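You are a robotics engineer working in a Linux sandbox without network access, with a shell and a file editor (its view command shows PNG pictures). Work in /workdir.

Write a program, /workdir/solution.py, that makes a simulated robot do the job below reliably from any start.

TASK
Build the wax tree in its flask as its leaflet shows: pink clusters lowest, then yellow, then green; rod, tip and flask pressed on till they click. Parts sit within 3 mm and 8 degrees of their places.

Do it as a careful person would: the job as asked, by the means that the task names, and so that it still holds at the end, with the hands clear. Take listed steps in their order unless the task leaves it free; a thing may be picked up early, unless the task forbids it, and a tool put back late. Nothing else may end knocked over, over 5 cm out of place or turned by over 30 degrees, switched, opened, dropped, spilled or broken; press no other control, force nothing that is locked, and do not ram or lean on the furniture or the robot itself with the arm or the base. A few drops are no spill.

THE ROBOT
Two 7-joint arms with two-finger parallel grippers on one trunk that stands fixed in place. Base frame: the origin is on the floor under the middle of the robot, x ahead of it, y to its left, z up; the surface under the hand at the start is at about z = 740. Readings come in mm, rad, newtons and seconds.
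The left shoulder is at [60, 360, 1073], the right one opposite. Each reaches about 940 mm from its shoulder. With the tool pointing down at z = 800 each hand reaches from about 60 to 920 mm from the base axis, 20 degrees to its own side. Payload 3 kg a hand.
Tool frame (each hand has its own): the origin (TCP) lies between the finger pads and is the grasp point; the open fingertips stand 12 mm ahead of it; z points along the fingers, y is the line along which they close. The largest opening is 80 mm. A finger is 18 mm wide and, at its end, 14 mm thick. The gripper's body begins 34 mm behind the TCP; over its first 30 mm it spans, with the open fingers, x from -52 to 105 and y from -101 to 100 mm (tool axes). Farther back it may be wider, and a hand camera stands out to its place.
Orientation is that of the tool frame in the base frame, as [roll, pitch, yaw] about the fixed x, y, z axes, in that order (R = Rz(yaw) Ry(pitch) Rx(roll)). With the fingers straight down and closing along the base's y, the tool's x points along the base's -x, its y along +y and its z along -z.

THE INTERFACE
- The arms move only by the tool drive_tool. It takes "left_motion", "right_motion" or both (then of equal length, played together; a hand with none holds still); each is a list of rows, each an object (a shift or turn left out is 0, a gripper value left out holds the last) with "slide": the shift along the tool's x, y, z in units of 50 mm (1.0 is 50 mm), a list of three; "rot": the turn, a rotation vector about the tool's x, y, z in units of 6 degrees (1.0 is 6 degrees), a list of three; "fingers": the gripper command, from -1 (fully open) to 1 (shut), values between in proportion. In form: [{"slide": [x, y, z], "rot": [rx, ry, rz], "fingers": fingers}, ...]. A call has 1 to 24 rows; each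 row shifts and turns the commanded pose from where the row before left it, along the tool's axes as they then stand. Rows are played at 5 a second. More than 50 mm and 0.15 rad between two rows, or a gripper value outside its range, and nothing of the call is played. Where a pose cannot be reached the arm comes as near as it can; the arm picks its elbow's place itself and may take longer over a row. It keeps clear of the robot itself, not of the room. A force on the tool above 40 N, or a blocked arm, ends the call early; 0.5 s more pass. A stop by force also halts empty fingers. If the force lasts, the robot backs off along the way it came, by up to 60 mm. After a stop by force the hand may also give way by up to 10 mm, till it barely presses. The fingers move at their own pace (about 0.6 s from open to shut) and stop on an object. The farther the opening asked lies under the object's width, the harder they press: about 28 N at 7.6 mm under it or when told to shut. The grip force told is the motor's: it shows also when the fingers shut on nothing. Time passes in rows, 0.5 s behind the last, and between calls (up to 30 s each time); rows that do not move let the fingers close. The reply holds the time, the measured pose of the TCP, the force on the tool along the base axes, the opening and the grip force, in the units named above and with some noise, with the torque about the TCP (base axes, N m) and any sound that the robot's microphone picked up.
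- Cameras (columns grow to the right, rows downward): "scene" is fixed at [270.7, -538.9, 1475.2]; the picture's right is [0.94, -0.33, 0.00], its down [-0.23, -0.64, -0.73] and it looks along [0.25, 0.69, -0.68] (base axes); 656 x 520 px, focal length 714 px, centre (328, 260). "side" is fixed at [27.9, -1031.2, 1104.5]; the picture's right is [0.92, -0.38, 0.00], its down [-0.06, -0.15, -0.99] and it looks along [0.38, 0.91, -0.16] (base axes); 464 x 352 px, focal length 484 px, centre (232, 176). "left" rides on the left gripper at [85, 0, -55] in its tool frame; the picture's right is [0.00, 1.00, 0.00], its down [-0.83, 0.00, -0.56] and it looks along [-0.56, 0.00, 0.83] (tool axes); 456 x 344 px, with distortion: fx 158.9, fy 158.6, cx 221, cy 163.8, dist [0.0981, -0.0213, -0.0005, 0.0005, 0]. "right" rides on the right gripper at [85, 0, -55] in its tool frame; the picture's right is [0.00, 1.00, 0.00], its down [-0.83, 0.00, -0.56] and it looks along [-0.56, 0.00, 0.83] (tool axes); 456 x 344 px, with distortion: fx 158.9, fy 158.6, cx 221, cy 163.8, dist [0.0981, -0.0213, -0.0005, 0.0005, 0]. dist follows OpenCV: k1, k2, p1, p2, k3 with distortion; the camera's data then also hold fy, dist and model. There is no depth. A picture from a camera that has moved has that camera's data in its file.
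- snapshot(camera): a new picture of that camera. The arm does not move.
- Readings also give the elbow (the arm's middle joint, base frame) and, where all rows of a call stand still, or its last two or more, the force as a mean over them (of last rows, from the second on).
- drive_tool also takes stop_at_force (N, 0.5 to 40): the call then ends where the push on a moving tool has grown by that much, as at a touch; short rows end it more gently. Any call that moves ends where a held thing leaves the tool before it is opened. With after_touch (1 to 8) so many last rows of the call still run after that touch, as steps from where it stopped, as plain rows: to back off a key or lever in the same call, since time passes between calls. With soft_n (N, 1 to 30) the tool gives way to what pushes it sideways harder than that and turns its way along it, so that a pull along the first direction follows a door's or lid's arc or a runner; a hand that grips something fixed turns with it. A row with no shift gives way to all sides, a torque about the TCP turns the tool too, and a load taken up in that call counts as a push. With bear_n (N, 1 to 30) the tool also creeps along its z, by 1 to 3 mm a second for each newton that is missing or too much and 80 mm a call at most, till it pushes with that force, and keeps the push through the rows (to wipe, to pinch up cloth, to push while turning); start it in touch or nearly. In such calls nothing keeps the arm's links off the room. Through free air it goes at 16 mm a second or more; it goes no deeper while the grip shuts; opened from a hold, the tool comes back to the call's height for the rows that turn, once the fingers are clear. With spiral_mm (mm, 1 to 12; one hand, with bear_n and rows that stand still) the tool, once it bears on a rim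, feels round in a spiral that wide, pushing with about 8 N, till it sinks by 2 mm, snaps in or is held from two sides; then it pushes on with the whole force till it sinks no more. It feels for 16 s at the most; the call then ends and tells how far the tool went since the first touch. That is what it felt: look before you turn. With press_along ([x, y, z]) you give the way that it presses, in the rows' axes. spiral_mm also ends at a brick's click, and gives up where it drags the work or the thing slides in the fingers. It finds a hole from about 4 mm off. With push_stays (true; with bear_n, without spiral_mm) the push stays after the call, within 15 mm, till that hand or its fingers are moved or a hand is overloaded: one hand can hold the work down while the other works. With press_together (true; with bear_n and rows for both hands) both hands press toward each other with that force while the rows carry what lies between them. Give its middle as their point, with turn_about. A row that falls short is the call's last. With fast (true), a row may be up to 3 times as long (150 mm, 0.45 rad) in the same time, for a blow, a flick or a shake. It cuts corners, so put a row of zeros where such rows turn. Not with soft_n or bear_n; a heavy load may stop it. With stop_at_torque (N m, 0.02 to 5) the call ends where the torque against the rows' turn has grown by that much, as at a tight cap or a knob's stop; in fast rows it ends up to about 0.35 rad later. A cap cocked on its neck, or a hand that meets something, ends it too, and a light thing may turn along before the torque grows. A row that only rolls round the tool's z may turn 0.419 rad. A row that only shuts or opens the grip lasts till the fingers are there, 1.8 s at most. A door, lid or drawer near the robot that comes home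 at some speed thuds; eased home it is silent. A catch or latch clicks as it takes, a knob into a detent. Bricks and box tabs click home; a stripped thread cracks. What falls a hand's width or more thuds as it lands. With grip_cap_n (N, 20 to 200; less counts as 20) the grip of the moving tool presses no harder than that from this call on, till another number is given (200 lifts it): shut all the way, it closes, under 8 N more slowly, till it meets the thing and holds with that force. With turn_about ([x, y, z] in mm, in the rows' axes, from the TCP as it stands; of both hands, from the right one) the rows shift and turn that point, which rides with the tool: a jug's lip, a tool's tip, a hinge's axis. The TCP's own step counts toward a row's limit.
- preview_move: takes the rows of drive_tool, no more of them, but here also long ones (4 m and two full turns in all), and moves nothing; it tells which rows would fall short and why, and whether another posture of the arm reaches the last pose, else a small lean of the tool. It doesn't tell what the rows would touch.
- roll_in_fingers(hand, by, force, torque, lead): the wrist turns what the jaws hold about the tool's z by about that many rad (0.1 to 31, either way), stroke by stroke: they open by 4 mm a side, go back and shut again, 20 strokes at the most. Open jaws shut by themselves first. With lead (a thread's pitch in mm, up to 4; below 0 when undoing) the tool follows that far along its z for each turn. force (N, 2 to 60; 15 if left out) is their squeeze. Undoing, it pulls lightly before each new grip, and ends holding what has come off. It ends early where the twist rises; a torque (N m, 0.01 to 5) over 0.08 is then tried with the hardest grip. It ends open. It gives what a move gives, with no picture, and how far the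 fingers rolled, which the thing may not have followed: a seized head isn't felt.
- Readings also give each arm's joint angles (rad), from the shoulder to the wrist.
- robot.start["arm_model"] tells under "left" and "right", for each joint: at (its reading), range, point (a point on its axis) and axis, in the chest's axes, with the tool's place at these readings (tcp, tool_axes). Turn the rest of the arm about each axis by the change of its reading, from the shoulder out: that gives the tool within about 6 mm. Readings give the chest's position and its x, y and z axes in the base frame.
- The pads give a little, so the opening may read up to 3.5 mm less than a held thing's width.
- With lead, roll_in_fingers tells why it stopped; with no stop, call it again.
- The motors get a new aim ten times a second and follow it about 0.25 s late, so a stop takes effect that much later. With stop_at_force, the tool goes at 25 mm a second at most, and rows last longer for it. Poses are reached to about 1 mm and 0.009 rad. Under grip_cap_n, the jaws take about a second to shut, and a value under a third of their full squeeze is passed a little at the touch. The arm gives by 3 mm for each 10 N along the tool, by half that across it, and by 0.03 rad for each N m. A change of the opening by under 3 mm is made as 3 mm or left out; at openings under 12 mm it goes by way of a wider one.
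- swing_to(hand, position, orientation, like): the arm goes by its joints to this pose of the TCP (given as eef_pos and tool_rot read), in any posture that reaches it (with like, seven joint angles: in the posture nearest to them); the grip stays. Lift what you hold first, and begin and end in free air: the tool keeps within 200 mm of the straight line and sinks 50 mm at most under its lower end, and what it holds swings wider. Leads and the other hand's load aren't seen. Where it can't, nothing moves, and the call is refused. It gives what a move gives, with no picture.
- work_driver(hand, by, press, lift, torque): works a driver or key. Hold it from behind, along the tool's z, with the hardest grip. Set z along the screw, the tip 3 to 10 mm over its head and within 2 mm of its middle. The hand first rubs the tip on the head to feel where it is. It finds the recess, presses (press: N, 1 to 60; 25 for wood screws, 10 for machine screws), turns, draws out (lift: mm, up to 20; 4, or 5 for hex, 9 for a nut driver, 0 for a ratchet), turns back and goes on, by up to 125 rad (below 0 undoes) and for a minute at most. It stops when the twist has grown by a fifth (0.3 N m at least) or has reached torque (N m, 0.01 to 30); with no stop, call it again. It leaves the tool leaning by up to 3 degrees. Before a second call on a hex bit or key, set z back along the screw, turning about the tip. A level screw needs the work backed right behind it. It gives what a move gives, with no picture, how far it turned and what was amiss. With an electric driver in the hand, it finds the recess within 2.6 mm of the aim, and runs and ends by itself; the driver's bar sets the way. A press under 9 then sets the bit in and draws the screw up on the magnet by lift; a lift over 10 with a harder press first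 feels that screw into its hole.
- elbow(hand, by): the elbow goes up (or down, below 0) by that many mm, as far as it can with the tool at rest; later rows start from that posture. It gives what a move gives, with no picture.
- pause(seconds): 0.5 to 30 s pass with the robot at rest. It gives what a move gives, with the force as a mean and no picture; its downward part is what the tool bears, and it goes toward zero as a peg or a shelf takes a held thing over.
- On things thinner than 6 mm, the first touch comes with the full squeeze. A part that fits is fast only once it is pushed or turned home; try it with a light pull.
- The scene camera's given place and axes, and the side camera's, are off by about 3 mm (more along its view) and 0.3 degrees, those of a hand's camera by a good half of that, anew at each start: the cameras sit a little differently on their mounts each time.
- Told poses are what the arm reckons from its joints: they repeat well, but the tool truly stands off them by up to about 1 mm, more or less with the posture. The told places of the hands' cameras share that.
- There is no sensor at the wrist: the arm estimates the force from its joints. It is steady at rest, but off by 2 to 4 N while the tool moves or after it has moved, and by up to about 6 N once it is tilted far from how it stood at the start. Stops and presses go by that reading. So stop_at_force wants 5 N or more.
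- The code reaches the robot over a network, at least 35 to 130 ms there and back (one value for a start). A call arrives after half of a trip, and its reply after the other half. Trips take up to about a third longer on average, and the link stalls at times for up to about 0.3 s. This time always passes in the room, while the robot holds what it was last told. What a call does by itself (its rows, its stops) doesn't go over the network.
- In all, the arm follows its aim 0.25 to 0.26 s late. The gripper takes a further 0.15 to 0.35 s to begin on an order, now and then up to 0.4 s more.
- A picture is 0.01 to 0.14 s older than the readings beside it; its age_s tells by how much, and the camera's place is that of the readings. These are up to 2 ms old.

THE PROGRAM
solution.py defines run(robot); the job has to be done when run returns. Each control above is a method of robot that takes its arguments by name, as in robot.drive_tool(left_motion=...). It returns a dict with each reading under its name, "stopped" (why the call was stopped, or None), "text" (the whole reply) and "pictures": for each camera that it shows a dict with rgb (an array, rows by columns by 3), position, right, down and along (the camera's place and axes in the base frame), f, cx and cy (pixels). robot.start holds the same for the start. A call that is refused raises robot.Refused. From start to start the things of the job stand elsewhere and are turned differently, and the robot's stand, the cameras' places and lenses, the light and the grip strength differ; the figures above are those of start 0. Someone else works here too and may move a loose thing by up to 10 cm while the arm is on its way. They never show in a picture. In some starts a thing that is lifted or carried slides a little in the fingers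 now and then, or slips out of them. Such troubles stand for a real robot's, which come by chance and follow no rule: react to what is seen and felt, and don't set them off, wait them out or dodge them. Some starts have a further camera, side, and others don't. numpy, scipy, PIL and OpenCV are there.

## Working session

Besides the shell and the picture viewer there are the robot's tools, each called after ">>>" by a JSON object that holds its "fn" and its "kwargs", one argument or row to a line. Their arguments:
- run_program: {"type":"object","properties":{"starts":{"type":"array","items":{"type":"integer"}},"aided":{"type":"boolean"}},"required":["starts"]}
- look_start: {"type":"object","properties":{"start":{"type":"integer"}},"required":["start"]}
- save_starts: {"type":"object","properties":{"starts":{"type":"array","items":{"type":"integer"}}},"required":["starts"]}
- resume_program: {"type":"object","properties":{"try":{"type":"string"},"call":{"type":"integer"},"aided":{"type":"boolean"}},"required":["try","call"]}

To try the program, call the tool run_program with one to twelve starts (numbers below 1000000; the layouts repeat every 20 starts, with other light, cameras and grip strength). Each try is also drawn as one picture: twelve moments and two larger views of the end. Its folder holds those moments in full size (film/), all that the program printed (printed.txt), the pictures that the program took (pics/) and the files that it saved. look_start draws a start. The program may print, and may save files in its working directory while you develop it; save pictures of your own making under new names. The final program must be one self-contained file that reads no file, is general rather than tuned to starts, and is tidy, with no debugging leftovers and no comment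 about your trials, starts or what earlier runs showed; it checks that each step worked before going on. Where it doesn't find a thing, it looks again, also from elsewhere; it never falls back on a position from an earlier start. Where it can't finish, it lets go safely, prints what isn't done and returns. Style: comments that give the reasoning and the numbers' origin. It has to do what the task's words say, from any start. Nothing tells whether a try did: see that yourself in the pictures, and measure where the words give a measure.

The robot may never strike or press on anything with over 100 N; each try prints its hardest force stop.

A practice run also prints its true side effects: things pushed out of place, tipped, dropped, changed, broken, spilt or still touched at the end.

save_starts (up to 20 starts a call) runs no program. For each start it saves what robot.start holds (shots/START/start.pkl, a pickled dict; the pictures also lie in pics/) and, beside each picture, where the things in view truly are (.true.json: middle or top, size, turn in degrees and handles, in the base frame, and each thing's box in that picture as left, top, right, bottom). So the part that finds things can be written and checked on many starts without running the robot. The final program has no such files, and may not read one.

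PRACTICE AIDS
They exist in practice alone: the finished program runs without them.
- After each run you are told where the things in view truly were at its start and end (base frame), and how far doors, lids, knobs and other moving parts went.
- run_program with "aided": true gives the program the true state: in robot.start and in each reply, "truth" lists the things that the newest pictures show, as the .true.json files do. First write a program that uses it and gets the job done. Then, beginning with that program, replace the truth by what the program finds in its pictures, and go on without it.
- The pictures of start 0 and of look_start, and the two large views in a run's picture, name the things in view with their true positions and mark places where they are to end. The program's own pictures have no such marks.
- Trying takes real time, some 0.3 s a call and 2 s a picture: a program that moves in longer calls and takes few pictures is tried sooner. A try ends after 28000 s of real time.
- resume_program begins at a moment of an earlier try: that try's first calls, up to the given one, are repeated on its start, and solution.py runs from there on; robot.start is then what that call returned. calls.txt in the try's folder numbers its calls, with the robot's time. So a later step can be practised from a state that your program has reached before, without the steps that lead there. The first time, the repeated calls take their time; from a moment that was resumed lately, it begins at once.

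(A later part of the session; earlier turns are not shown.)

```bash
cd /workdir && cat src/h_job.py
```

```text
# ------------------------------------------------------------------------------------------- job
# The leaflet's order, and the height of each part's foot over the table in the finished tree: the
# base's floor is 6 thick, the lowest hub rests 14 up the rod, the tip covers 8 of the rod, and the
# sleeve 12 of the flask.
ORDER = ['base', 'rod'] + ['pink'] * 2 + ['yellow'] * 2 + ['green'] * 4 + ['tip', 'flask', 'sleeve']
SEATS = [0, 6, *(20 + HUB * np.arange(8)), 6 + ROD_LENGTH - 8, 6, 6 + FLASK_LENGTH - 12]
# How far over its seat a part rests when it has missed the mouth, and at most when it has found
# it. The rod's fit grips from the very mouth, so there the two cannot be told apart.
# Then the hardest push: the fits take about 15, 10 and 23 N, and the arm's estimate is off by up
# to 6 N. More would shove the rod back to the palm, which then strikes it home at the click.
FITS = {'rod': (10, 13, 24), 'tip': (8, 6.5, 30), 'flask': (9, 4.5, 36), 'sleeve': (12, 4, 0)}
# To pinch a low cluster the hand leans so far that the rod passes its palm.
TWIST_PITCHES = ((0,), (40, 45, 50), (-45, -55))


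class Job(Bench):
    """The leaflet's steps. add() takes the next one and check() looks at what it has done."""

    def __init__(self, robot):
        super().__init__(robot)
        self.pressed = set()        # the kinds that have been felt or heard to go home

    def built(self, kind):
        return self.of(kind, 'built')[0]

    def progress(self):
        return len(self.of(state='built'))

    def stack(self):
        return sorted((part for part in self.of(state='built') if part.kind in CLUSTERS),
                      key=lambda part: part.frame[2, 3])

    def deviations(self):
        """Each cluster's yaw less the quarter turns that it ought to have from the lowest."""
        yaws = np.array([yaw_of(part.frame) - level * np.pi / 2 for level, part in enumerate(self.stack())])
        return yaws[0] + wrap(yaws - yaws[0], np.pi)

    def seat(self):
        """Where the next part's foot belongs."""
        return self.built('base').frame[:3, 3] + SEATS[self.progress()] * UP

    # -- adding a part

    def suits(self, foot):
        """Whether the hand can work at a tree there from all sides, and still take every part."""
        loose = [part for part in self.of(state='loose') if part.kind not in ('base', 'rod')]
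        fixed = np.vstack([self.room.things, cylinder(37, 0, 15) + foot,
                           place(pose(foot + 6 * UP), np.vstack(SHAPES['rod']))])
        tops = np.vstack([fixed] + [part.corners() for part in loose])
        for yaw in YAWS[:12:2]:
            upright = twist_tools(foot + 90 * UP, yaw, (0,))
            leaning = twist_tools(foot + (SEATS[3] + 5) * UP, yaw, np.hstack(TWIST_PITCHES[1:]))
            if not all(any(clearance(self.left, tool, 56, {}, self.room, tops) > 2 for tool in tools)
                       for tools in (upright, leaning)):
                return False
        tops = np.vstack([fixed, cylinder(24, 60, 108) + foot, circle(8, 124) + foot])
        return all(any(grip_gap(arm, grip, self.room, tops) > 3
                       for arm in (self.left, self.right) for grip in grips(part))
                   for part in loose if np.linalg.norm(part.middle() - foot) < 250)

    def set_base(self):
        if not self.of('base'):
            raise Retry('the base is not in view')
        if not self.suits(self.of('base')[0].frame[:3, 3]):
            self.fetch('base')
            self.put_down(self.left, self.suits)
        self.of('base')[0].state = 'built'

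    def bring(self, frames):
        """Carries the held part to above the best of these frames, which is returned.
        A last look from there shows whether the part has slid or the tree has been moved.
        It is good to 1 mm only for the bare base, which a rod that was in it may have dragged."""
        frame = self.setting(self.left, frames, self.of(state='built'))
        if frame is None:
            raise Retry('the hand has no room at the tree')
        self.travel(self.left, self.left.carrying(frame))
        view, base = self.look(self.left), self.built('base')
        self.check_load(view)
        if self.seen(base, view) > 0.35:
            shift = (self.measure(base, [view], 'xy', 3) - base.frame)[:3, 3]
            if self.progress() == 1 and np.linalg.norm(shift) > 1:
                self.shift_tree(shift)
                frame = shifted(frame, shift)
        return frame

    def press(self, kind):
        """Lowers a part onto its seat and presses it home; the sleeve only has to rest there.

        The flask's seat is tight and low, so it is felt for in a spiral. The others catch their
        part from 1.7 mm off, but sideways force would drag or tip the light base: where such a
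        part has missed, it is lifted and tried on a ring round that place. The rod gets a second
        ring, since a tilt of 2 degrees in the fingers puts its foot 3 mm off.
        """
        arm, part, (mouth, inside, most) = self.left, self.fetch(kind), FITS[kind]
        frame = self.bring(turned(self.seat()))
        offsets = [0 * UP, *circle(2, 0, 6)[[0, 3, 1, 4, 2, 5]]]
        if kind == 'rod':
            offsets += list(circle(4, 0, 10)[np.arange(0, 30, 3) % 10])

        def missed():
            return part.frame[2, 3] > frame[2, 3] + inside

        arm.clicked = False
        for offset in offsets:
            aim = shifted(frame, offset)
            arm.go(arm.carrying(aim, mouth + 10), within=0.5, stop_at_force=TOUCH)
            if not (arm.slide(arm.carrying(aim, -8), 2, stop_at_force=TOUCH) or arm.clicked):
                raise Retry(f'the {kind} has met nothing')
            if missed():
                self.check_load(self.look(arm), 5)      # or has it only slid down in the fingers?
            if missed() and kind == 'flask':
                arm.drive([{}] * 3, bear_n=10, spiral_mm=3)
            if not missed() and (kind == 'sleeve' or arm.push_home(most)):
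                break
            arm.go(shifted(arm.tool, mouth * UP), 4)
        else:
            raise Retry(f'the {kind} did not go home')
        self.shift_tree(offset)
        self.pressed.add(kind)
        part.frame = aim
        self.release(arm, 'built')

    def thread(self, kind):
        """Puts a cluster over the rod's end and lets it slide home.

        The palm would not pass the rod anyway, and a cluster that is led down rubs on the rod,
        which shakes those below out of line. Only the first is led as far as the palm allows.
        """
        arm, part, level = self.left, self.fetch(kind), len(self.stack())
        yaws = self.deviations().mean() + level * np.pi / 2 + np.array([0, np.pi]) if level else YAWS
        frame = self.bring(turned(self.built('rod').frame[:3, 3] + (ROD_LENGTH - 10) * UP, yaws))
        arm.go(arm.carrying(frame, 13), within=0.5, stop_at_force=TOUCH)
        arm.go(arm.carrying(frame), 3, within=1.5, stop_at_force=TOUCH)
        self.check_load(self.look(arm), 5)      # had it missed the rod, that would have pushed it
        if not level:
            arm.go(arm.carrying(frame, -33), 4, within=1.5, stop_at_force=TOUCH)
        part.frame = pose(self.seat(), frame[:3, :3])
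        self.release(arm, 'built')

    def add(self):
        kind = ORDER[self.progress()]
        if kind == 'base':
            self.set_base()
        elif kind in CLUSTERS:
            self.thread(kind)
        else:
            self.press(kind)

    # -- checking it

    def side_views(self, height):
        """Two views at right angles, with the open fingers over the base at that height. They
        are taken along the tree's axes, so the arm errs in them as it does when threading."""
        spot = self.built('base').frame[:3, 3] + height * UP
        axis = self.deviations().mean() if self.stack() else deg(45)
        sides = [[pose(spot, hand_axes(axis + side + half)) for half in (0, np.pi)]
                 for side in (0, np.pi / 2)]
        sides.sort(key=lambda tools: -abs(tools[0][:3, 0] @ self.left.tool[:3, 0]))
        return [self.view_from(tools) for tools in sides]

    def ease_down(self, part, end):
        """Levels a cluster that hangs cocked on the rod's end, with a fingertip on either fan."""
        print(f'The {part.kind} cluster hangs on the end of the rod.')
        arm, tools = self.left, twist_tools(end, yaw_of(part.frame), (0,))
        tool = self.best_pose(arm, tools, self.tops(self.of(state='built')), 18)
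        if tool is None:
            raise Retry('the hand has no room at the tree')
        self.travel(arm, tool)
        arm.jaws(18)        # the rod passes between the fingers
        arm.go(shifted(tool, 25 * UP), within=0.8, stop_at_force=TOUCH)
        arm.slide(tool, 1, stop_at_force=6)

    def follow_rod(self):
        """Measures the rod's upper end, which is what the parts must meet. A ring round that end
        has the last cluster's colour by 0.7 or more if it hangs there, and else by 0.2 at most."""
        rod, stack = self.built('rod'), self.stack()
        end = rod.frame[:3, 3] + ROD_LENGTH * UP
        ring = cylinder(7.5, -2, 1) + end
        for _ in range(4):
            views = self.side_views(SEATS[1] + ROD_LENGTH - 5)
            if not stack or any(view.sample(view.mask(stack[-1].kind), ring).mean() < 0.4
                                for view in views):
                break
            self.ease_down(stack[-1], end)
        bare = SHAPES['rod'][2 + len(stack):]
        rest = Part('rod', rod.frame, SHAPES['rod'][1:2] + bare[:-5])    # red too, so it is masked
        frame = self.measure(Part('rod', rod.frame, bare[-6:]), views, 'xyz', 4, [rest] + self.besides(rod))
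        self.shift_tree((frame - rod.frame)[:3, 3])
        rod.frame = frame

    def read_turns(self):
        """Measures the clusters' yaws in a view down the rod. Returns whether the top one is there.

        The top one may have spun by any angle as it fell, and so may the one that it fell on. The
        top one matches by 0.65 to 0.9, which is 0.4 or more better than its not being there. Deeper
        down only the yellow ones show well enough to be followed, and those by small steps.
        """
        lens = self.built('rod').frame[:3, 3] + (ROD_LENGTH + 60) * UP
        view = self.view_from([pose(lens, hand_axes(yaw, deg(15))) @ pose([-85, 0, 55]) for yaw in YAWS])
        for depth, part in enumerate(self.stack()[::-1]):
            if depth < (4 if part.kind == 'yellow' else 2):
                reach, play = 90 if depth < 2 else 8, 0 if depth else 2.5
                matches, without, shift = match_turns(part, view, self.of(state='built'), play)
                if depth == 0 and matches.max() < max(without + 0.2, 0.45):
                    return False
                view.position = view.position - shift
                angle = deg(np.argmax(matches[90 - reach:90 + reach]) - reach)
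                part.frame = spun(part.frame, angle, part.middle())
        return True

    def twist(self, level, angle):
        """Pinches a cluster on the rod and turns it, and with it those that rest on it. It is
        lifted a little, so as not to drag those below; under the tip the stack has 1 mm of play."""
        arm, stack = self.left, self.stack()
        part, tops = stack[level], self.tops(stack)
        width, middle = SPANS[part.kind][0], part.frame[:3, 3] + 5 * UP
        for pitches in TWIST_PITCHES:
            tool = self.best_pose(arm, twist_tools(middle, yaw_of(part.frame), pitches), tops, width + 9)
            if tool is not None:
                break
        else:
            return
        self.travel(arm, tool)
        arm.jaws(width + 9)
        arm.go(shifted(tool, 15 * UP), within=0.8, stop_at_force=TOUCH)
        arm.go(tool, 8, within=0.6, stop_at_force=TOUCH)
        if arm.pinch(width):
            lifted = shifted(arm.tool, (0.6 if self.of('tip', 'built') else 1.5) * UP)
            for aim in (lifted, lifted, spun(lifted, angle, middle)):
                arm.slide(aim, stop_at_force=TOUCH)
            for above in stack[level:]:
                above.frame = spun(above.frame, angle, middle)
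        arm.jaws(width + 10)
        arm.go(shifted(arm.tool, 30 * UP), 10)

    def align(self, allowed):
        """Turns the lowest cluster that is more than `allowed` degrees out of line with those
        below it, or up to 5 deeper down, where it is less well seen. Returns whether none was."""
        if not self.read_turns():
            self.parts.remove(self.stack()[-1])
            raise Retry('the cluster is not on the rod')
        yaws = self.deviations()
        for level in range(1, len(yaws)):
            error, depth = yaws[level] - yaws[:level].mean(), len(yaws) - 1 - level
            if abs(error) > deg(max(allowed, min(2.5 + 0.6 * depth, 5))):
                self.twist(level, -error)
                return False
        return True

    def check_seat(self, part):
        """Measures the base, tip, flask or sleeve. One that isn't home is taken to be set anew."""
        top = part.corners()[:, 2].max() - TABLE
        views = self.side_views(max(top + 25 * (part.kind != 'tip'), ROD_LENGTH))
        try:
            frame = self.measure(part, views, 'xyz', 6)
        except Retry:
            self.parts.remove(part)
            raise
        if part.kind == 'base' or (part.kind in self.pressed and frame[2, 3] < part.frame[2, 3] + 3):
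            self.shift_tree((frame - part.frame)[:3, 3])
        else:
            print(f'The {part.kind} is not home.')
            part.frame, part.state = frame, 'loose'

    def check(self):
        """Looks at the part that was added last, and learns from it where the tree now stands.
        The tip's click can shake the clusters, and turning one can drag the base. The task allows
        8 degrees, which are drawn on where turning does not help."""
        if not self.progress():
            return
        kind = ORDER[self.progress() - 1]
        for allowed in (2.5, 2.5, 3, 3, 4, 5, 6, 7):
            if kind == 'rod' or kind in CLUSTERS:
                self.follow_rod()
            elif self.of(kind, 'built'):
                self.check_seat(self.built(kind))
            if kind not in (*CLUSTERS, 'tip') or self.align(allowed):
                return
        raise Retry('a cluster stays out of line')

    # -- when a step has failed

    def let_go(self, keep=()):
        """Gets the hands clear, and empty but for these kinds."""
        for arm in (self.left, self.right):
            if arm.load and arm.opening < arm.taken[1] - 2:       # the jaws have run on: it is gone
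                self.release(arm, 'loose')
            if arm is self.left and arm.joints[2] > 0.4:           # the elbow is out toward the wall
                arm.read(self.robot.elbow(hand=arm.side, by=60))
            self.rise(arm)
            kinds = [part.kind for part in arm.load if part.kind not in keep]
            if kinds == ['rod']:        # it cannot be stood on the table
                self.put_back(arm)
            elif kinds:
                self.put_down(arm)

    def recover(self):
        """Finds everything anew. If the next part is nowhere on the table, it may have fallen
        into its place, so it is taken to be there till check() has looked."""
        self.let_go(keep=['rod'])
        self.survey()
        for kind in ORDER[max(self.progress(), 2):self.progress() + 1]:
            if len(self.of(kind)) < KIT[kind]:
                self.parts.append(Part(kind, pose(self.seat())))
                self.parts[-1].state = 'built'


def run(robot):
    job, done, tries, lost = Job(robot), 0, 0, True
    try:
        while done < len(ORDER):
            try:
                if lost:
                    job.recover()
                else:
                    job.add()
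                job.check()
                lost, tries = False, 0 if job.progress() > done else tries + 1
                done = job.progress()
            except (Retry, robot.Refused) as trouble:
                print(f'Step {done + 1} ({ORDER[done]}): {trouble}.')
                lost, tries = True, tries + 1
            if tries > 14:
                raise Unfinished(f'the {ORDER[done]} could not be put in its place')
        print('The tree stands in its flask.')
    except Unfinished as trouble:
        print(f'Not done: {", ".join(ORDER[done:])}; {trouble}.')
    try:
        job.let_go()
    except (Retry, robot.Refused) as trouble:
        print(f'The hands could not be cleared: {trouble}.')
```

```bash
cd /workdir && cat src/a_head.py src/b_shapes.py src/d_room.py
```

```text
"""Builds the wax tree in its flask, in the order of the leaflet.

    1 base   2 rod, pressed in   3 two pink   4 two yellow   5 four green clusters,
    each a quarter turn from the one below   6 tip, pressed on   7 flask, pressed on   8 sleeve

Parts are found by fitting their outlines to the hand camera's pictures. Every grip is chosen from
many by its clearance from the other things, and every step is looked at before the next begins.
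Lengths are in mm and angles in rad, in the base frame unless a comment says otherwise.
"""
import itertools
from typing import NamedTuple

import cv2
import numpy as np
from scipy import ndimage, optimize, stats
from scipy.spatial import ConvexHull, cKDTree
from scipy.spatial.transform import Rotation

TABLE = 740.0                      # height of the table top, given with the robot
UP = np.array([0.0, 0.0, 1.0])
DOWN = np.diag([-1.0, 1.0, -1.0])  # tool axes with the fingers down, closing along the base's y
deg = np.radians


class Unfinished(Exception):
    """The job cannot go on."""


def turn(vector):
    return Rotation.from_rotvec(vector).as_matrix()


def turn_of(matrix):
    return Rotation.from_matrix(matrix).as_rotvec()


def wrap(angle, period=2 * np.pi):
    return (angle + period / 2) % period - period / 2


def pose(position, axes=np.eye(3)):
    frame = np.eye(4)
    frame[:3, :3], frame[:3, 3] = axes, position
    return frame


def shifted(frame, shift):
    return pose(shift) @ frame


def spun(frame, angle, about):
    """The frame turned about the vertical through that point."""
    return pose(about, turn(angle * UP)) @ shifted(frame, -about)


def place(frame, points):
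    return points @ frame[:3, :3].T + frame[:3, 3]


def distance(frame, other):
    return np.linalg.norm((frame - other)[:3, 3])


def angle_between(frame, other):
    return np.linalg.norm(turn_of(frame[:3, :3].T @ other[:3, :3]))


def yaw_of(frame):
    return np.arctan2(frame[1, 0], frame[0, 0])


def hand_axes(yaw, pitch=0.0):
    """Fingers down and turned by yaw; a pitch above 0 leans the hand so that its camera rises."""
    return turn(yaw * UP) @ DOWN @ turn([0, pitch, 0])


# ---------------------------------------------------------------------------------------- shapes
# A shape is a list of convex pieces, each given by its corners. The sizes are measured on the
# parts' coloured outlines. A part's origin is the middle of its foot; a cluster's long axis is its x.

def circle(radius, z, count=20):
    angles = np.arange(count) * 2 * np.pi / count
    return np.stack([radius * np.cos(angles), radius * np.sin(angles), np.full(count, z)], 1)


def cylinder(radius, foot, top, count=20):
    return np.vstack([circle(radius, foot, count), circle(radius, top, count)])


def lathed(profile, count):
    """A round body from (radius, height) pairs, in short pieces that bend with the lens."""
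    return [np.vstack([circle(*low, count), circle(*high, count)])
            for low, high in zip(profile, profile[1:])]


def tube(outer, inner, height, count):
    rings = np.stack([circle(r, z, count) for r in (outer, inner) for z in (0, height)], 1)
    return [np.vstack([rings[i - 1], rings[i]]) for i in range(count)]


def box(xs, ys, zs):
    return np.array(list(itertools.product(xs, ys, zs)), float)


def upright_disc(middle, radius, thickness):
    return cylinder(radius, -thickness / 2, thickness / 2, 12)[:, [0, 2, 1]] + middle


def ball(middle, radius):
    return np.vstack([circle(radius * np.cos(a), radius * np.sin(a), 10)
                      for a in deg([-70, -35, 0, 35, 70])]) + middle


def cluster(pattern, angles):
    """A hub with a fan of like patterns on either side."""
    return tube(8.5, 5.75, 11, 12) + [piece @ turn(deg(side + angle) * UP).T
                                      for side in (0, 180) for angle in angles for piece in pattern]


STALK = box((8, 14), (-0.8, 0.8), (4.7, 6.3))
HOOK = [box((9, 14.2), (-1.2, 1.2), (0.6, 10.7)), box((13, 17.6), (-1.1, 1.1), (1, 4.5)),
        box((17, 23.5), (-0.2, 0.2), (3.6, 4.2))]
HUB, ROD_LENGTH, FLASK_LENGTH, FLASK_RADIUS = 11.0, 111.0, 126.0, 30.0
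SLEEVE_LENGTH, SLEEVE_RADIUS, TIP_LENGTH, TIP_RADIUS = 34.0, 32.2, 14.5, 8.2
CLUSTERS = ('pink', 'yellow', 'green')
SHAPES = {
    'pink': cluster([STALK, ball([17.6, 0, 6], 5.8)], (-31, 0, 31)),
    'yellow': cluster([STALK, upright_disc([17.4, 0, 6.1], 4.6, 2.7)], (-35, -11.7, 11.7, 35)),
    'green': cluster(HOOK, (-36.5, -18.2, 0, 18.2, 36.5)),
    'base': [cylinder(36.6, 2.2, 14.8, 32)],
    'rod': [cylinder(4.5, 0, 10, 12), cylinder(7.3, 10, 15.3)]      # stub and collar
    + lathed([(4.85, z) for z in [*np.arange(14, 103, HUB), 107.5]] + [(3.5, ROD_LENGTH)], 12),
    'tip': [np.vstack([cylinder(TIP_RADIUS, 0, 12.3), circle(4, TIP_LENGTH)])],
    'flask': lathed([(FLASK_RADIUS, z) for z in np.linspace(0, FLASK_LENGTH, 10)], 28),
    'sleeve': tube(SLEEVE_RADIUS, 31, 12, 24)       # its foot is thin-walled and goes over the flask
    + [piece + 12 * UP for piece in tube(SLEEVE_RADIUS, 27.6, SLEEVE_LENGTH - 12, 24)],
    # A flask that stands mirrors the table. All that shows of it is its bright upper rim or,
    # in the shade of the palm, its dark mouth.
    'rim': [piece + (FLASK_LENGTH - 0.3) * UP for piece in tube(FLASK_RADIUS, 28, 0.3, 36)],
    'mouth': [cylinder(27.4, FLASK_LENGTH - 0.3, FLASK_LENGTH, 36)],
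}


def finger_shape(opening):
    """The two fingers in the tool's axes: a pad, and an arm that slopes out to the body."""
    finger = [box((-9, 9), (0, 14), (-6, 12)),
              np.vstack([box((-9, 9), (1, 15), (-4,)), box((-11, 11), (8, 27), (-34,))])]
    return [(piece + [0, opening / 2, 0]) * [1, side, 1] for piece in finger for side in (1, -1)]


BODY = [np.vstack([box((-18, 18), (-102, 102), (-34,)), box((-31, 31), (-102, 102), (-80, -100))]),
        box((-52, -28), (-15, 15), (-82, -45)),                                  # plug
        box((74, 110), (-18, 18), (-82, -46)),                                   # camera
        np.vstack([box((25,), (-9, 9), (-99, -91)), box((80,), (-9, 9), (-74, -66))]),  # its stalk
        box((-30, 30), (0, 90), (-150, -110)),                                   # wrist socket
        cylinder(48, -265, -100, 8)]                                             # wrist


# ------------------------------------------------------------------------------------------ room
CELL = 5.0
GRID = np.stack(np.meshgrid(np.arange(150, 1150, CELL), np.arange(-550, 800, CELL), [0.0],
                            indexing='ij'), -1)[:, :, 0]
LEAFLET_LEAN = 0.543            # the leaflets stand like tents, 265 high, their faces leaning 144 back
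LEAFLET_WIDTH = 420.0
KIT_WIDTH = 800.0               # this kit lies within that of the table's left end; another follows


class Room:
    """What stays where it is: the table's edges, the wall, the leaflets and other people's things."""

    def __init__(self, views):
        ground = GRID + TABLE * UP
        free = np.max([view.sample(view.mask('table'), ground) for view in views], axis=0) > 0.5
        xs, ys = GRID[:, 0, 0], GRID[0, :, 1]
        rows = np.flatnonzero(free[:, (ys > 0) & (ys < 400)].mean(1) > 0.5)
        if len(rows) < 40:
            raise Unfinished('the table is not in view')
        self.front = xs[rows[0]]
        self.left = ys[np.flatnonzero(free[rows[5]:rows[35]].mean(0) > 0.5)[-1]]
        self.wall = self.left + 15      # the table stands that far off the wall

        # The other kit's leaflet begins where the table is hidden for a depth of 100.
        ahead = ndimage.maximum_filter1d(free[:, ys < self.left - KIT_WIDTH].mean(1), 21, origin=-10)
        self.back = xs[rows[35] + np.argmax(ahead[rows[35]:] < 0.3)] - CELL

        # This kit's leaflet may stand nearer and askew. It hides over half of a band of 700.
        band = (ys < self.left) & (ys > self.left - 700)
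        foot = rows[35] + np.argmax(free[rows[35]:, band].mean(1) < 0.55)
        strip = free[foot - 7:foot + 7, band]
        edge = strip[0] & ~strip[-1]
        across, depth = ys[band][edge], xs[foot - 7] + CELL * (strip[:, edge].sum(0) - 0.5)
        skew, start = stats.theilslopes(depth, across, method='joint')[:2]
        hidden = 1.0 * (~free[foot + 8] & (ys < self.left))
        middle = ys[band][ndimage.uniform_filter1d(hidden, int(LEAFLET_WIDTH / CELL))[band].argmax()]
        self.leaflet = pose([start + skew * middle, middle, TABLE], turn(-skew * UP))
        self.things = np.zeros((0, 3))

    def gap(self, points):
        """How far the hull of these points stays from the wall and the leaflets."""
        face = np.array([-1, 0, LEAFLET_LEAN]) / np.hypot(1, LEAFLET_LEAN)
        local = place(np.linalg.inv(self.leaflet), points)
        # It is enough that one of the planes through the leaflet's slanting edges lies between.
        leaflet = max((np.cos(a) * local @ face + np.sin(a) * local[:, 1]).min()
                      - abs(np.sin(a)) * (LEAFLET_WIDTH / 2 + 10) for a in deg(np.arange(-90, 91, 30)))
        return min(leaflet, ((points - [self.back, 0, TABLE]) @ face).min(), self.wall - points[:, 1].max())

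    def inside(self, points, margin=0.0):
        """Whether the points are over the open table, by that margin."""
        x, y, local = points[..., 0], points[..., 1], place(np.linalg.inv(self.leaflet), points)
        beside = np.maximum(-local[..., 0], abs(local[..., 1]) - LEAFLET_WIDTH / 2)
        return np.min([x - self.front, self.back - x, self.left - y, beside], axis=0) > margin

    def scenery(self):
        """For each kind of part, tiles that cover what else has its colour:
        the wall and the leaflets are grey, and the floor is green."""
        ys = np.arange(-900, self.left + 300, 50)
        back = [box((self.back - 4, self.back + 200), (y - 25, y + 25), (TABLE,)) for y in ys]
        left = [box((x - 25, x + 25), (self.left, self.left + 150), (TABLE,))
                for x in np.arange(self.front, 1100, 50)]
        front = [box((x - 100, x), (y - 25, y + 25), (TABLE,)) for y in ys
                 for x in self.front + 3 - np.arange(0, 400, 100)]
        face = self.leaflet @ pose([-4, 0, 0], turn([0, np.arctan(LEAFLET_LEAN), 0]))
        leaflet = [place(face, box((0,), (y, y + 55), (z, z + 75)))
                   for y in np.arange(-220, 220, 55) for z in np.arange(0, 300, 75)]
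        return {'base': back + left + leaflet, 'flask': back + left + leaflet, 'green': front}

    def map_things(self, views, parts):
        """The tops of all that is neither table nor kit: columns end where a view sees past them."""
        hulls = [part.corners() for part in parts]
        kit = [cv2.dilate(view.draw(hulls), np.ones((7, 7))) > 0 for view in views]
        columns = GRID[self.inside(GRID, 30)] + TABLE * UP
        tops = []
        for height in np.arange(2, 200, 6):
            points = columns + height * UP
            past = np.max([view.sample(view.mask('table'), points) for view in views], axis=0)
            strange = np.sum([view.sample(view.open & ~known, points)
                              for view, known in zip(views, kit)], axis=0)
            solid = (past < 0.5) & (strange > 1.5)
            if height > 2:
                tops.append(points[~solid] - 3 * UP)
            columns = columns[solid]
        self.things = np.vstack(tops + [columns + 200 * UP])


ROUND = {'flask': (FLASK_RADIUS, FLASK_LENGTH), 'sleeve': (SLEEVE_RADIUS, SLEEVE_LENGTH),
         'tip': (TIP_RADIUS, TIP_LENGTH)}
LYING = {kind: pose([-length / 2, 0, radius], turn([0, np.pi / 2, 0]))
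         for kind, (radius, length) in ROUND.items()}
LYING['rod'] = pose([-ROD_LENGTH / 2, 0, 8.9], turn([0, deg(92), 0]))        # propped on its collar
END_FOR_END = {kind: pose(length * UP, turn([np.pi, 0, 0])) for kind, (_, length) in ROUND.items()}
# The ways in which each kind may rest on the table, the usual one first: its frames about the spot,
# the heights at which its colour shows there, about how far that spreads, and the least overlap of
# a find. True finds give 0.7 to 0.95; the other kit's grey plate gives a lying flask up to 0.8.
RESTS = {**dict.fromkeys(CLUSTERS, [([np.eye(4)], (6,), 14, 0.55)]),
         'base': [([np.eye(4)], (6,), 28, 0.7)],
         'tip': [([np.eye(4)], (8,), 6, 0.55)],
         'sleeve': [([np.eye(4), LYING['sleeve']], (17, 32), 32, 0.55)],
         # The floor of the rod's holder is 10 thick. A rod that has fallen back into it may lean.
         'rod': [([pose(10 * UP), np.eye(4)], (35, 55, 75, 95, 115), 4, 0.7),
                 ([LYING['rod']], (5,), 30, 0.6),
                 ([pose(10 * UP, turn([0, 0.1, 0]))], (60, 70, 80), 4, 0.75)],
         'flask': [([LYING['flask']], (FLASK_RADIUS,), 24, 0.83),
                   ([np.eye(4)], (FLASK_LENGTH,), 40, 0.5)]}


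def candidates(kind, heights, spread, views, room):
    """Places on the table where the views agree on the colour of that kind, the best first."""
    colour, shown = (sum(view.sample(image(view), GRID + (TABLE + height) * UP)
                         for view in views for height in heights)
                     for image in (lambda view: view.mask(kind), lambda view: view.open))
    area = room.inside(GRID, 5) & (GRID[..., 1] > room.left - KIT_WIDTH)
    agreed = np.where(room.inside(GRID), colour / np.maximum(shown, 1), 0)
    score = ndimage.gaussian_filter(agreed, 0.6 * spread / CELL)
    if kind == 'rim':
        ring = np.abs(np.hypot(*np.mgrid[-7:8, -7:8]) * CELL - FLASK_RADIUS + 1) < 3
        score = 3 * (ndimage.correlate(agreed, ring / ring.sum()) - score)
    peaks = area & (score == ndimage.maximum_filter(score, 7)) & (score > 0.12)
    return GRID[peaks][np.argsort(-score[peaks])] + TABLE * UP


def free_axes(part):
    """What a fit can tell of a part on the table: a round part that stands has no turn to it."""
    return 'xyw' if part.kind in CLUSTERS or part.lies() else 'xy'


def fit_at(part, spot, views, others):
    """Fits the part, whose frame is given about the spot. Returns the mean overlap."""
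    yaws = deg(np.arange(0, 180, 22.5)) if 'w' in free_axes(part) else [0]
    frames = [pose(spot, turn(yaw * UP)) @ part.frame for yaw in yaws]
    part.frame = frames[0]
    windows = [Window(view, part, others, 70 if part.lies() else 15) for view in views]
    part.frame = max(frames, key=lambda frame: sum(window.overlap(frame) for window in windows))
    if 0.5 < part.frame[2, 2] < 0.999:      # it leans, by an angle that has yet to be found
        fit(part, views, others, 'xyzuv', 20)
    fit(part, views, others, free_axes(part), 12)
    if part.kind == 'rod' and part.lies():      # only its collar tells which end is which
        ends = [Part('rod', part.frame), Part('rod', spun(part.frame, np.pi, part.middle()))]
        part.frame = max(ends, key=lambda end: fit(end, views, others, 'xyw', 3) or 0).frame
    windows = [Window(view, part, others, 12) for view in views]
    overlaps = [window.overlap(part.frame) for window in windows if window.seen > 0.55]
    return np.mean(overlaps) if len(overlaps) > 1 else 0


def fallen_tip(spot, views, others):
    """The frame of a tip that may rest any way up. Its outline tells whether it stands or lies,
    and its bore, whose shade is 0.5 or more under its rim's, tells one end from the other."""
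    def score(probe):
        overlap = fit(probe, views, others, free_axes(probe)) or 0
        rim, bore = (place(probe.frame, circle(radius, 0)) for radius in (6.7, 2))
        for view in views:
            ray = probe.frame[:3, 3] - view.position
            if ray @ probe.frame[:3, 2] > 0.35 * np.linalg.norm(ray):       # it looks into the bore
                darker = np.mean(view.sample(view.shade, rim) - view.sample(view.shade, bore))
                overlap += 0.1 * (darker - 0.25)
        return overlap

    frames = [pose(spot), pose(spot) @ END_FOR_END['tip']]
    frames += [pose(spot, turn(yaw * UP)) @ LYING['tip'] for yaw in deg(np.arange(0, 360, 45))]
    return max((Part('tip', frame) for frame in frames), key=score).frame


def find(kind, count, views, room, others):
    """Up to `count` parts of that kind, the best fits first."""
    parts = []
    for rests, heights, spread, least in RESTS[kind]:
        found = []
        spots = candidates(Part(kind, rests[0]).outline().kind, heights, spread, views, room)
        for spot, rest in itertools.product(spots[:count + 3], rests):
            probe = Part(kind, rest).outline()
            overlap = fit_at(probe, spot, views, others)
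            if overlap > least and room.inside(probe.middle(), 5):
                found.append((overlap, Part(kind, probe.frame)))
        for _, part in sorted(found, key=lambda entry: -entry[0]):
            if all(np.linalg.norm(part.middle() - other.middle()) > 20 for other in parts):
                parts.append(part)
        if parts:
            break
    return parts[:count]
```

```bash
cd /workdir && cat src/e_arm.py src/f_plan.py
```

```text
# ------------------------------------------------------------------------------------------- arm
class Retry(Exception):
    """Something is not as it was thought to be: look round again and begin the step anew."""


class Arm:
    """One arm: its kinematics, its moves, its jaws and what they hold."""

    def __init__(self, robot, side):
        self.robot, self.side = robot, side
        model = robot.start['arm_model'][side]
        chest = pose(robot.start['chest position'], np.transpose(robot.start['chest axes']))
        self.zero, self.limits = np.array(model['at']), np.array(model['range'])
        self.axes = np.array(model['axis']) @ chest[:3, :3].T
        self.axes /= np.linalg.norm(self.axes, axis=1, keepdims=True)
        self.pivots = place(chest, np.array(model['point']))
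        self.zero_tool = chest @ pose(model['tcp'], Rotation.from_matrix(
            np.transpose(model['tool_axes'])).as_matrix())
        self.mount = np.zeros(6)    # the camera's offset, see calibrate()
        self.wall = np.inf          # y of the wall on the left
        self.load = {}              # held part -> its frame in the tool's axes
        self.clicked = False
        self.grip = None            # how the load is held
        self.taken = None           # the tool's pose and the opening when it was taken
        self.read(robot.start)

    def links(self, joints):
        """How each link has moved from where the arm's model has it."""
        frames, frame = [], np.eye(4)
        for axes, pivot in zip(turn(self.axes * (joints - self.zero)[:, None]), self.pivots):
            frame = frame @ pose(pivot - axes @ pivot, axes)
            frames.append(frame)
        return frames

    def tool_at(self, joints):
        return self.links(joints)[-1] @ self.zero_tool

    def forearm(self, joints):
        """Middles of balls of 55 that hold the forearm's ends, both of which bulge to its left."""
        links = self.links(joints)
        return np.vstack([place(links[3], self.pivots[3] + np.outer([0, 85], self.axes[3])),
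                          place(links[4], self.pivots[5] + np.outer([0, 80], self.axes[5]))])

    def slack(self, joints):
        """How far the nearest joint is from the end of its useful range.
        The arm is stretched at an elbow of 0.47; with the forearm rolled far it moves badly."""
        return min(*(joints - self.limits[:, 0] - 0.05), *(self.limits[:, 1] - joints - 0.05),
                   joints[3] - 0.52, 1.56 - abs(joints[4]))

    def reach(self, tool, joints, fixed=None):
        """Moves all joints but the fixed one as little as may be till the tool has that pose.
        Returns them, or None where the pose is out of reach."""
        joints = joints.copy()
        for _ in range(40):
            links = np.array(self.links(joints))
            now = links[-1] @ self.zero_tool
            error = np.append((tool - now)[:3, 3] / 300, turn_of(tool[:3, :3] @ now[:3, :3].T))
            if np.abs(error).max() < 3e-4:
                return joints if self.slack(joints) > 0 else None
            axes = np.einsum('ijk,ik->ij', links[:, :3, :3], self.axes)
            levers = now[:3, 3] - np.einsum('ijk,ik->ij', links[:, :3, :3], self.pivots) - links[:, :3, 3]
            slopes = np.hstack([np.cross(axes, levers) / 300, axes]) * (np.arange(7) != fixed)[:, None]
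            step = np.linalg.solve(slopes @ slopes.T + 1e-3 * np.eye(7), slopes @ error)
            joints += step / max(1, np.abs(step).max() / 0.4)
        return None

    def solve(self, tool):
        """Joint angles for the tool's pose with the elbow straight up, or None if out of reach."""
        offset = tool[:3, 3] - self.pivots[0]
        bearing = np.arctan2(offset[1], offset[0])
        middle = self.limits[6].mean()
        roll = wrap(np.arctan2(-tool[0, 1], tool[1, 1]) - bearing - middle) + middle
        joints = self.reach(tool, np.array([-bearing, 0.4, 0, 1.9, 0, 0.9, roll]), fixed=2)
        lack = 0 if joints is None else self.forearm(joints)[:, 1].max() + 80 - self.wall
        if lack > 0:
            # Near the wall the elbow swings inward, which turns the bulge back by 110 mm a rad.
            swung = joints + np.array([1.0, 0.2, -1.0, 0, 0, 0, -min(lack / 110, 0.6)])
            swung = self.reach(tool, swung, fixed=6)
            joints = joints if swung is None else swung
        return joints

    def read(self, reply):
        axes = Rotation.from_euler('xyz', reply[self.side + '_tool_rot']).as_matrix()
        self.tool = pose(reply[self.side + '_eef_pos'], axes)
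        self.joints = np.array(reply[self.side + '_joint angles'])
        self.opening = reply[self.side + '_gripper_width']
        self.squeeze = reply[self.side + '_grip_force']
        self.clicked |= any(line.startswith('heard') and ('snap' in line or 'click' in line)
                            for line in reply['text'].splitlines())
        for part, hold in self.load.items():
            part.frame = self.tool @ hold
        return reply['stopped']

    def carrying(self, frame, height=0.0):
        """The tool's pose that has the held part at that frame, or that much over it."""
        hold, = self.load.values()
        return shifted(frame @ np.linalg.inv(hold), height * UP)

    def drive(self, rows, **options):
        """Plays the rows; returns why they were stopped, or None."""
        for first in range(0, len(rows), 24):
            motion = {self.side + '_motion': rows[first:first + 24]}
            stopped = self.read(self.robot.drive_tool(**motion, **options))
            if stopped:
                return stopped
        return None

    def slide(self, target, pace=20.0, **options):
        """Goes straight to the pose, `pace` mm a row, and comes to rest there.

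        The rows are reckoned from the measured pose, so a second slide takes out what the first
        one left. Returns why the move was stopped, or None.
        """
        shift, axes = (target - self.tool)[:3, 3], self.tool[:3, :3]
        swing = turn_of(axes.T @ target[:3, :3])
        count = int(np.ceil(max(np.linalg.norm(shift) / pace, np.linalg.norm(swing) / 0.1, 1)))
        rows = [{'slide': ((axes @ turn(swing * i / count)).T @ shift / count / 50).tolist(),
                 'rot': (swing / count / deg(6)).tolist()} for i in range(count)]
        return self.drive(rows + [{}], **options)

    def go(self, target, pace=20.0, within=3.0, **options):
        """A slide that has to end within that many mm of the pose."""
        for _ in range(4):
            stopped = self.slide(target, pace, **options)
            if stopped:
                raise Retry(stopped)
            miss = distance(target, self.tool)
            if max(miss, 60 * angle_between(target, self.tool)) < within:
                return
        if miss > within + 1.5:
            raise Retry(f'the {self.side} hand stays {miss:.0f} mm short of its aim')

    def swing(self, joints):
        """Goes by the joints, which unlike rows leaves the elbow where it was planned."""
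        target = self.tool_at(joints)
        try:
            stopped = self.read(self.robot.swing_to(
                hand=self.side, position=target[:3, 3].tolist(), like=joints.tolist(),
                orientation=Rotation.from_matrix(target[:3, :3]).as_euler('xyz').tolist()))
        except self.robot.Refused:
            stopped = None
            for between in np.linspace(self.joints, joints, 5)[1:]:
                stopped = stopped or self.slide(self.tool_at(between), 30)
        if stopped:
            raise Retry(stopped)

    def push_home(self, most):
        """Presses down ever harder, up to `most` N, till there is a click. Returns whether there was."""
        down = (-UP @ self.tool[:3, :3]).tolist()
        for force in range(12, most + 1, 6):
            if self.clicked:
                break
            if force <= 30:
                self.drive([{}] * 6, bear_n=force, press_along=down)
            else:       # more cannot be asked for, but the arm is a spring of about 4 N a mm
                self.slide(shifted(self.tool, -force / 4.2 * UP), 1)
        return self.clicked

    def jaws(self, opening):
        row = {'fingers': float(np.clip(1 - opening / 40, -1, 1))}
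        if self.drive([row]):       # a stop may have halted the fingers
            self.drive([row])

    def clamp(self, width, give):
        """Grips with the full force, or a soft thing by `give` mm. Returns whether the jaws met it."""
        self.jaws(width - give if give else 0)
        return self.squeeze > 2 and max(width - give - 4, 2) < self.opening < width + 2

    def pinch(self, width, sooner=0.0):
        """Grips wax with 1 to 4 N. Returns whether the jaws met it, which may be that much sooner.

        Wax cracks under the 20 N that come once the opening asked is 1 mm under its width. The
        jaws' least step is 3 mm, though, and is made for an order of 2: so from 2 mm over the
        width an order for just the width takes them in by that 1 mm without asking for it.
        Where they meet nothing, they feel again for a width that is 0.4 mm less.
        """
        for guess in np.arange(width + sooner, width - 1.3, -0.4):
            self.jaws(guess + 2.0)
            if self.squeeze < 1.0:
                self.jaws(max(self.opening - 2.2, guess - 0.7))
            if self.squeeze >= 0.7:
                return True
            self.jaws(guess + 6)
        return False


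# -------------------------------------------------------------------------------------- planning
# Where the jaws meet a cluster: its length as they read it, and the turns from its long axis at
# which they close on the tips of its patterns just as they do along that axis.
SPANS = {'pink': (46.2, (0, -32, 32)), 'yellow': (45.0, (0, -24, 24)),
         'green': (46.8, (0, -18, 18, -36, 36))}
HUB_WIDTH = 16.55
YAWS = deg(np.arange(0, 360, 15))


class Grip(NamedTuple):
    """A way to take a part. One that is not good only serves to put the part down elsewhere."""
    cost: float
    frame: np.ndarray       # the part's frame, or one that is the same by the part's symmetry
    hold: np.ndarray        # that frame in the tool's axes
    width: float
    opening: float
    good: bool
    tipping: tuple = ()     # for a part that has to be tipped over first: its way, in its own frame

    def tool(self):
        return self.frame @ np.linalg.inv(self.hold)

    def tipped(self, edge, toward, lift=1.0):
        """The same grip, for tipping the part by a quarter turn over that edge of it.
        Unless it is lifted, the table bears it all the way: a heavy part would droop in the pads."""
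        steps = [pose(edge + UP * lift * min(1, angle), turn(np.cross(UP, toward) * angle))
                 for angle in deg(np.arange(15, 91, 15))]
        return self._replace(tipping=tuple(np.linalg.inv(self.frame) @ steps @ shifted(self.frame, -edge)))

    def arc(self):
        """The tool's poses while tipping, as far as the hand's body stays off the table."""
        tools = [self.frame @ step @ np.linalg.inv(self.hold) for step in self.tipping]
        return [tool for tool in tools if place(tool, np.vstack(BODY))[:, 2].min() > TABLE + 12]


def fallen_grips(part):
    """A sleeve or tip is tipped from its top onto its side, and from its side onto its foot.
    Where the hand has no room to lean, it is first carried elsewhere."""
    middle, axis, small = part.middle(), part.frame[:3, 2], part.kind == 'tip'
    radius, length = ROUND[part.kind]
    # The hand begins with its camera just off the table. Both parts go over by themselves from
    # 75 degrees on, but off its dome the tip needs all 90. It is lifted as far as the hand needs.
    lean, lift = (-25, 1) if not small else (-24, 11 if part.lies() else 31)

    def grip(height, yaw, pitch, width, good):
        depth = 7 - pitch / 7 if small else 6       # the fingertips stay 2 off the table
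        tool = pose(middle + height * UP, hand_axes(yaw, deg(pitch))) @ pose([0, 0, -depth])
        return Grip(20 * (not good), part.frame, np.linalg.inv(tool) @ part.frame,
                    width, min(width + 20, 80), good)

    to_foot = np.arctan2(-axis[1], -axis[0])
    for yaw in (to_foot, to_foot + np.pi) if part.lies() else YAWS:
        toward = turn(yaw * UP)[:, 0]
        yield grip(0, yaw, 0, 2 * radius, False)
        if part.lies() and not small:
            yield grip(radius - 2, yaw + np.pi / 2, 0, length, False)
        if toward @ axis < 0.5:
            edge = [*middle[:2], TABLE] + toward * ((part.corners() - middle) @ toward).max()
            yield grip(0, yaw, lean, 2 * radius, True).tipped(edge, toward, lift)


def grips(part):
    """All ways to take the part where it is."""
    kind = part.kind

    def grip(cost, frame, height, at, yaw, pitch, width, good=False):
        """The tool, turned so in that frame, with its point `at` on the part's axis."""
        axes, good = hand_axes(yaw, deg(pitch)), good or pitch == 0
        hold = np.linalg.inv(pose(height * UP - axes @ at, axes))
        opening = min(width + (9 if kind in CLUSTERS else 20), 80)
        return Grip(cost + abs(pitch) / 5 + 20 * (not good), frame, hold, width, opening, good)

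    if kind in CLUSTERS:
        length, turns = SPANS[kind]
        for yaw in (0, np.pi):
            for off, pitch in itertools.product(turns, (0, 8, -8, 15, -15, 22, -22, 30, -30)):
                # The fingertips stay 1.5 to 2 off the table; leaning pads take hold near their low corner.
                yield grip(abs(off) / 10, part.frame, 2.6 if pitch else 2, (-pitch / 4, 0, 12),
                           yaw + deg(90 + off), pitch, length)
            if kind != 'green':     # the green hooks would wedge on an upright pad
                yield grip(6, part.frame, 2, (0, 0, 12), yaw, 0, HUB_WIDTH)
            # Only the pads' corners go down between the fans. At 32 degrees that leaves 4 mm either
            # way to the green hooks, which would crack in the jaws, so there it is the last resort.
            for off, pitch in itertools.product((0,) if kind == 'green' else (0, 12, -12), (26, 32, 38)):
                cost = (25 if kind == 'green' else 4) + (abs(off) + abs(pitch - 32)) / 3
                yield grip(cost, part.frame, 7.3, (-5.5, 0, 12), yaw + deg(off), pitch, HUB_WIDTH)
    elif kind == 'flask' and part.lies():
        # Rolled by more than 17 degrees round the flask, the lower finger would meet the table.
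        for end, roll in itertools.product((part.frame[:3, 2], -part.frame[:3, 2]), (0, 10, -10, 17, -17)):
            axes = np.stack([-UP, np.cross(end, -UP), end], 1) @ turn(deg(roll) * UP)
            frame = pose(part.middle() - end * FLASK_LENGTH / 2, axes)
            # Leaning out over one end, the hand can stand the flask up by leaning the other way.
            for pitch in (-45, -55, -65):
                yield grip(abs(roll) / 3, frame, FLASK_LENGTH - 13, (0, 0, 2), 0, pitch, 60, True
                           ).tipped(frame[:3, 3] - FLASK_RADIUS * UP, -end)
            for pitch, height in itertools.product((-76, -90), (63, 83, 43)):
                yield grip(abs(roll) / 3 + abs(height - 63) / 4, frame, height, (0, 0, 6), 0, pitch, 60)
    elif kind == 'flask':
        # Closing across the last grip, whose jaws have centred the flask the other way.
        for yaw in YAWS:
            yield grip(8 * abs(np.cos(yaw)), part.frame, 110, (0, 0, 0), yaw, 0, 60)
    elif kind in ROUND and part.frame[2, 2] < 0.5:
        yield from fallen_grips(part)
    elif part.lies():
        # A rod that has fallen goes into the base with the hand level and the camera on top.
        for height in (84, 70, 56):
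            yield grip((84 - height) / 4, part.frame, height, (0, 0, 8), np.pi, 90, 10, True)
            yield grip(abs(height - 56) / 4, part.frame, height, (0, 0, 8), 0, -90, 10)
    else:
        # The rod is taken as deep as the palm allows, and the soft sleeve by its wall.
        height, at, width, pitches = {
            'rod': (84, (0, 0, 0), 10, (0,)), 'tip': (3, (0, 0, 12), 16.6, (0, 15, 30, -15)),
            'base': (5, (0, 0, 12), 73, (0, 15)), 'sleeve': (27, (0, 30, 0), 5, (0, 15, -15))}[kind]
        for yaw, pitch in itertools.product(YAWS, pitches):
            slant = abs(part.frame[2, :3] @ hand_axes(yaw)[:, 1])     # the jaws had better close level
            yield grip(50 * slant, part.frame, height + abs(pitch) / 8, at, yaw, pitch, width)


def twist_tools(middle, yaw, pitches):
    """Poses for pinching a cluster on the rod by its length."""
    return [pose(middle, hand_axes(yaw + side, deg(pitch))) @ pose([0, 0, -7])
            for side in (np.pi / 2, -np.pi / 2) for pitch in pitches]


def hand_pieces(opening, load):
    """(piece in the tool's axes, room that it needs) for the hand and what it holds."""
    near = finger_shape(opening) + [place(hold, np.vstack(part.shape)) for part, hold in load.items()]
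    return [(piece, 2.5) for piece in near] + [(piece, 7.0) for piece in BODY]


def wall_gap(arm, joints, tool, pieces, room):
    """Room to spare toward the wall and the leaflet, for the hand and the forearm."""
    corners = place(tool, np.vstack([piece for piece, _ in pieces]))
    return min(room.gap(corners), room.gap(arm.forearm(joints)) - 55) - 7


def things_gap(tool, pieces, tops):
    """Room to spare toward the table and toward the points `tops`, from there upward."""
    gap = place(tool, np.vstack(BODY))[:, 2].min() - TABLE - 7
    for piece, margin in pieces:
        corners = place(tool, piece)
        near = tops[np.all((tops > corners.min(0) - 25), axis=1)
                    & np.all(tops[:, :2] < corners[:, :2].max(0) + 25, axis=1)]
        if gap >= 0 and len(near):
            faces = ConvexHull(np.vstack([corners, corners + 400 * UP])).equations
            gap = min(gap, (near @ faces[:, :3].T + faces[:, 3]).max(1).min() - margin)
    return gap


def clearance(arm, tool, opening, load, room, tops, then=()):
    """Room to spare, in mm, for the hand to come straight down to the pose; below 0 it can't.

    tops: points on all that it must not touch. then: poses that it has to pass next.
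    """
    pieces, gap, joints = hand_pieces(opening, load), np.inf, None
    way = [shifted(tool, height * UP) for height in np.linspace(max(TABLE + 190 - tool[2, 3], 80), 0, 4)]
    if len(then):
        way += [*then, shifted(then[-1], 60 * UP), shifted(then[-1], 120 * UP)]
    for step in way:
        joints = arm.solve(step) if joints is None else arm.reach(step, joints)
        if joints is None or arm.slack(joints) < 0.07:     # a closer look may still turn the aim
            return -np.inf
        gap = min(gap, wall_gap(arm, joints, step, pieces, room))
    for step in (tool, *then):
        gap = min(gap, things_gap(step, pieces, tops)) if gap >= 0 else gap
    return gap


def grip_gap(arm, grip, room, tops):
    """The clearance of a grip, and of the place to which it tips the part."""
    arc = grip.arc()
    if arc:
        foot = (arc[-1] @ grip.hold)[:3, 3]
        if not room.inside(foot, 50) or np.linalg.norm((tops - foot)[:, :2], axis=1).min() < 45:
            return -1
    return clearance(arm, grip.tool(), grip.opening, {}, room, tops, arc)


def cheapest(options, gap_of):
    """Of (cost, option) pairs the one that is cheapest once tight room counts; None if none fits."""
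    best, least = None, np.inf
    for cost, option in sorted(options, key=lambda pair: pair[0]):
        if cost >= least:
            break
        gap = gap_of(*option)
        cost += max(0, 10 - gap)
        if gap >= 0 and cost < least:
            best, least = option, cost
    return best
```

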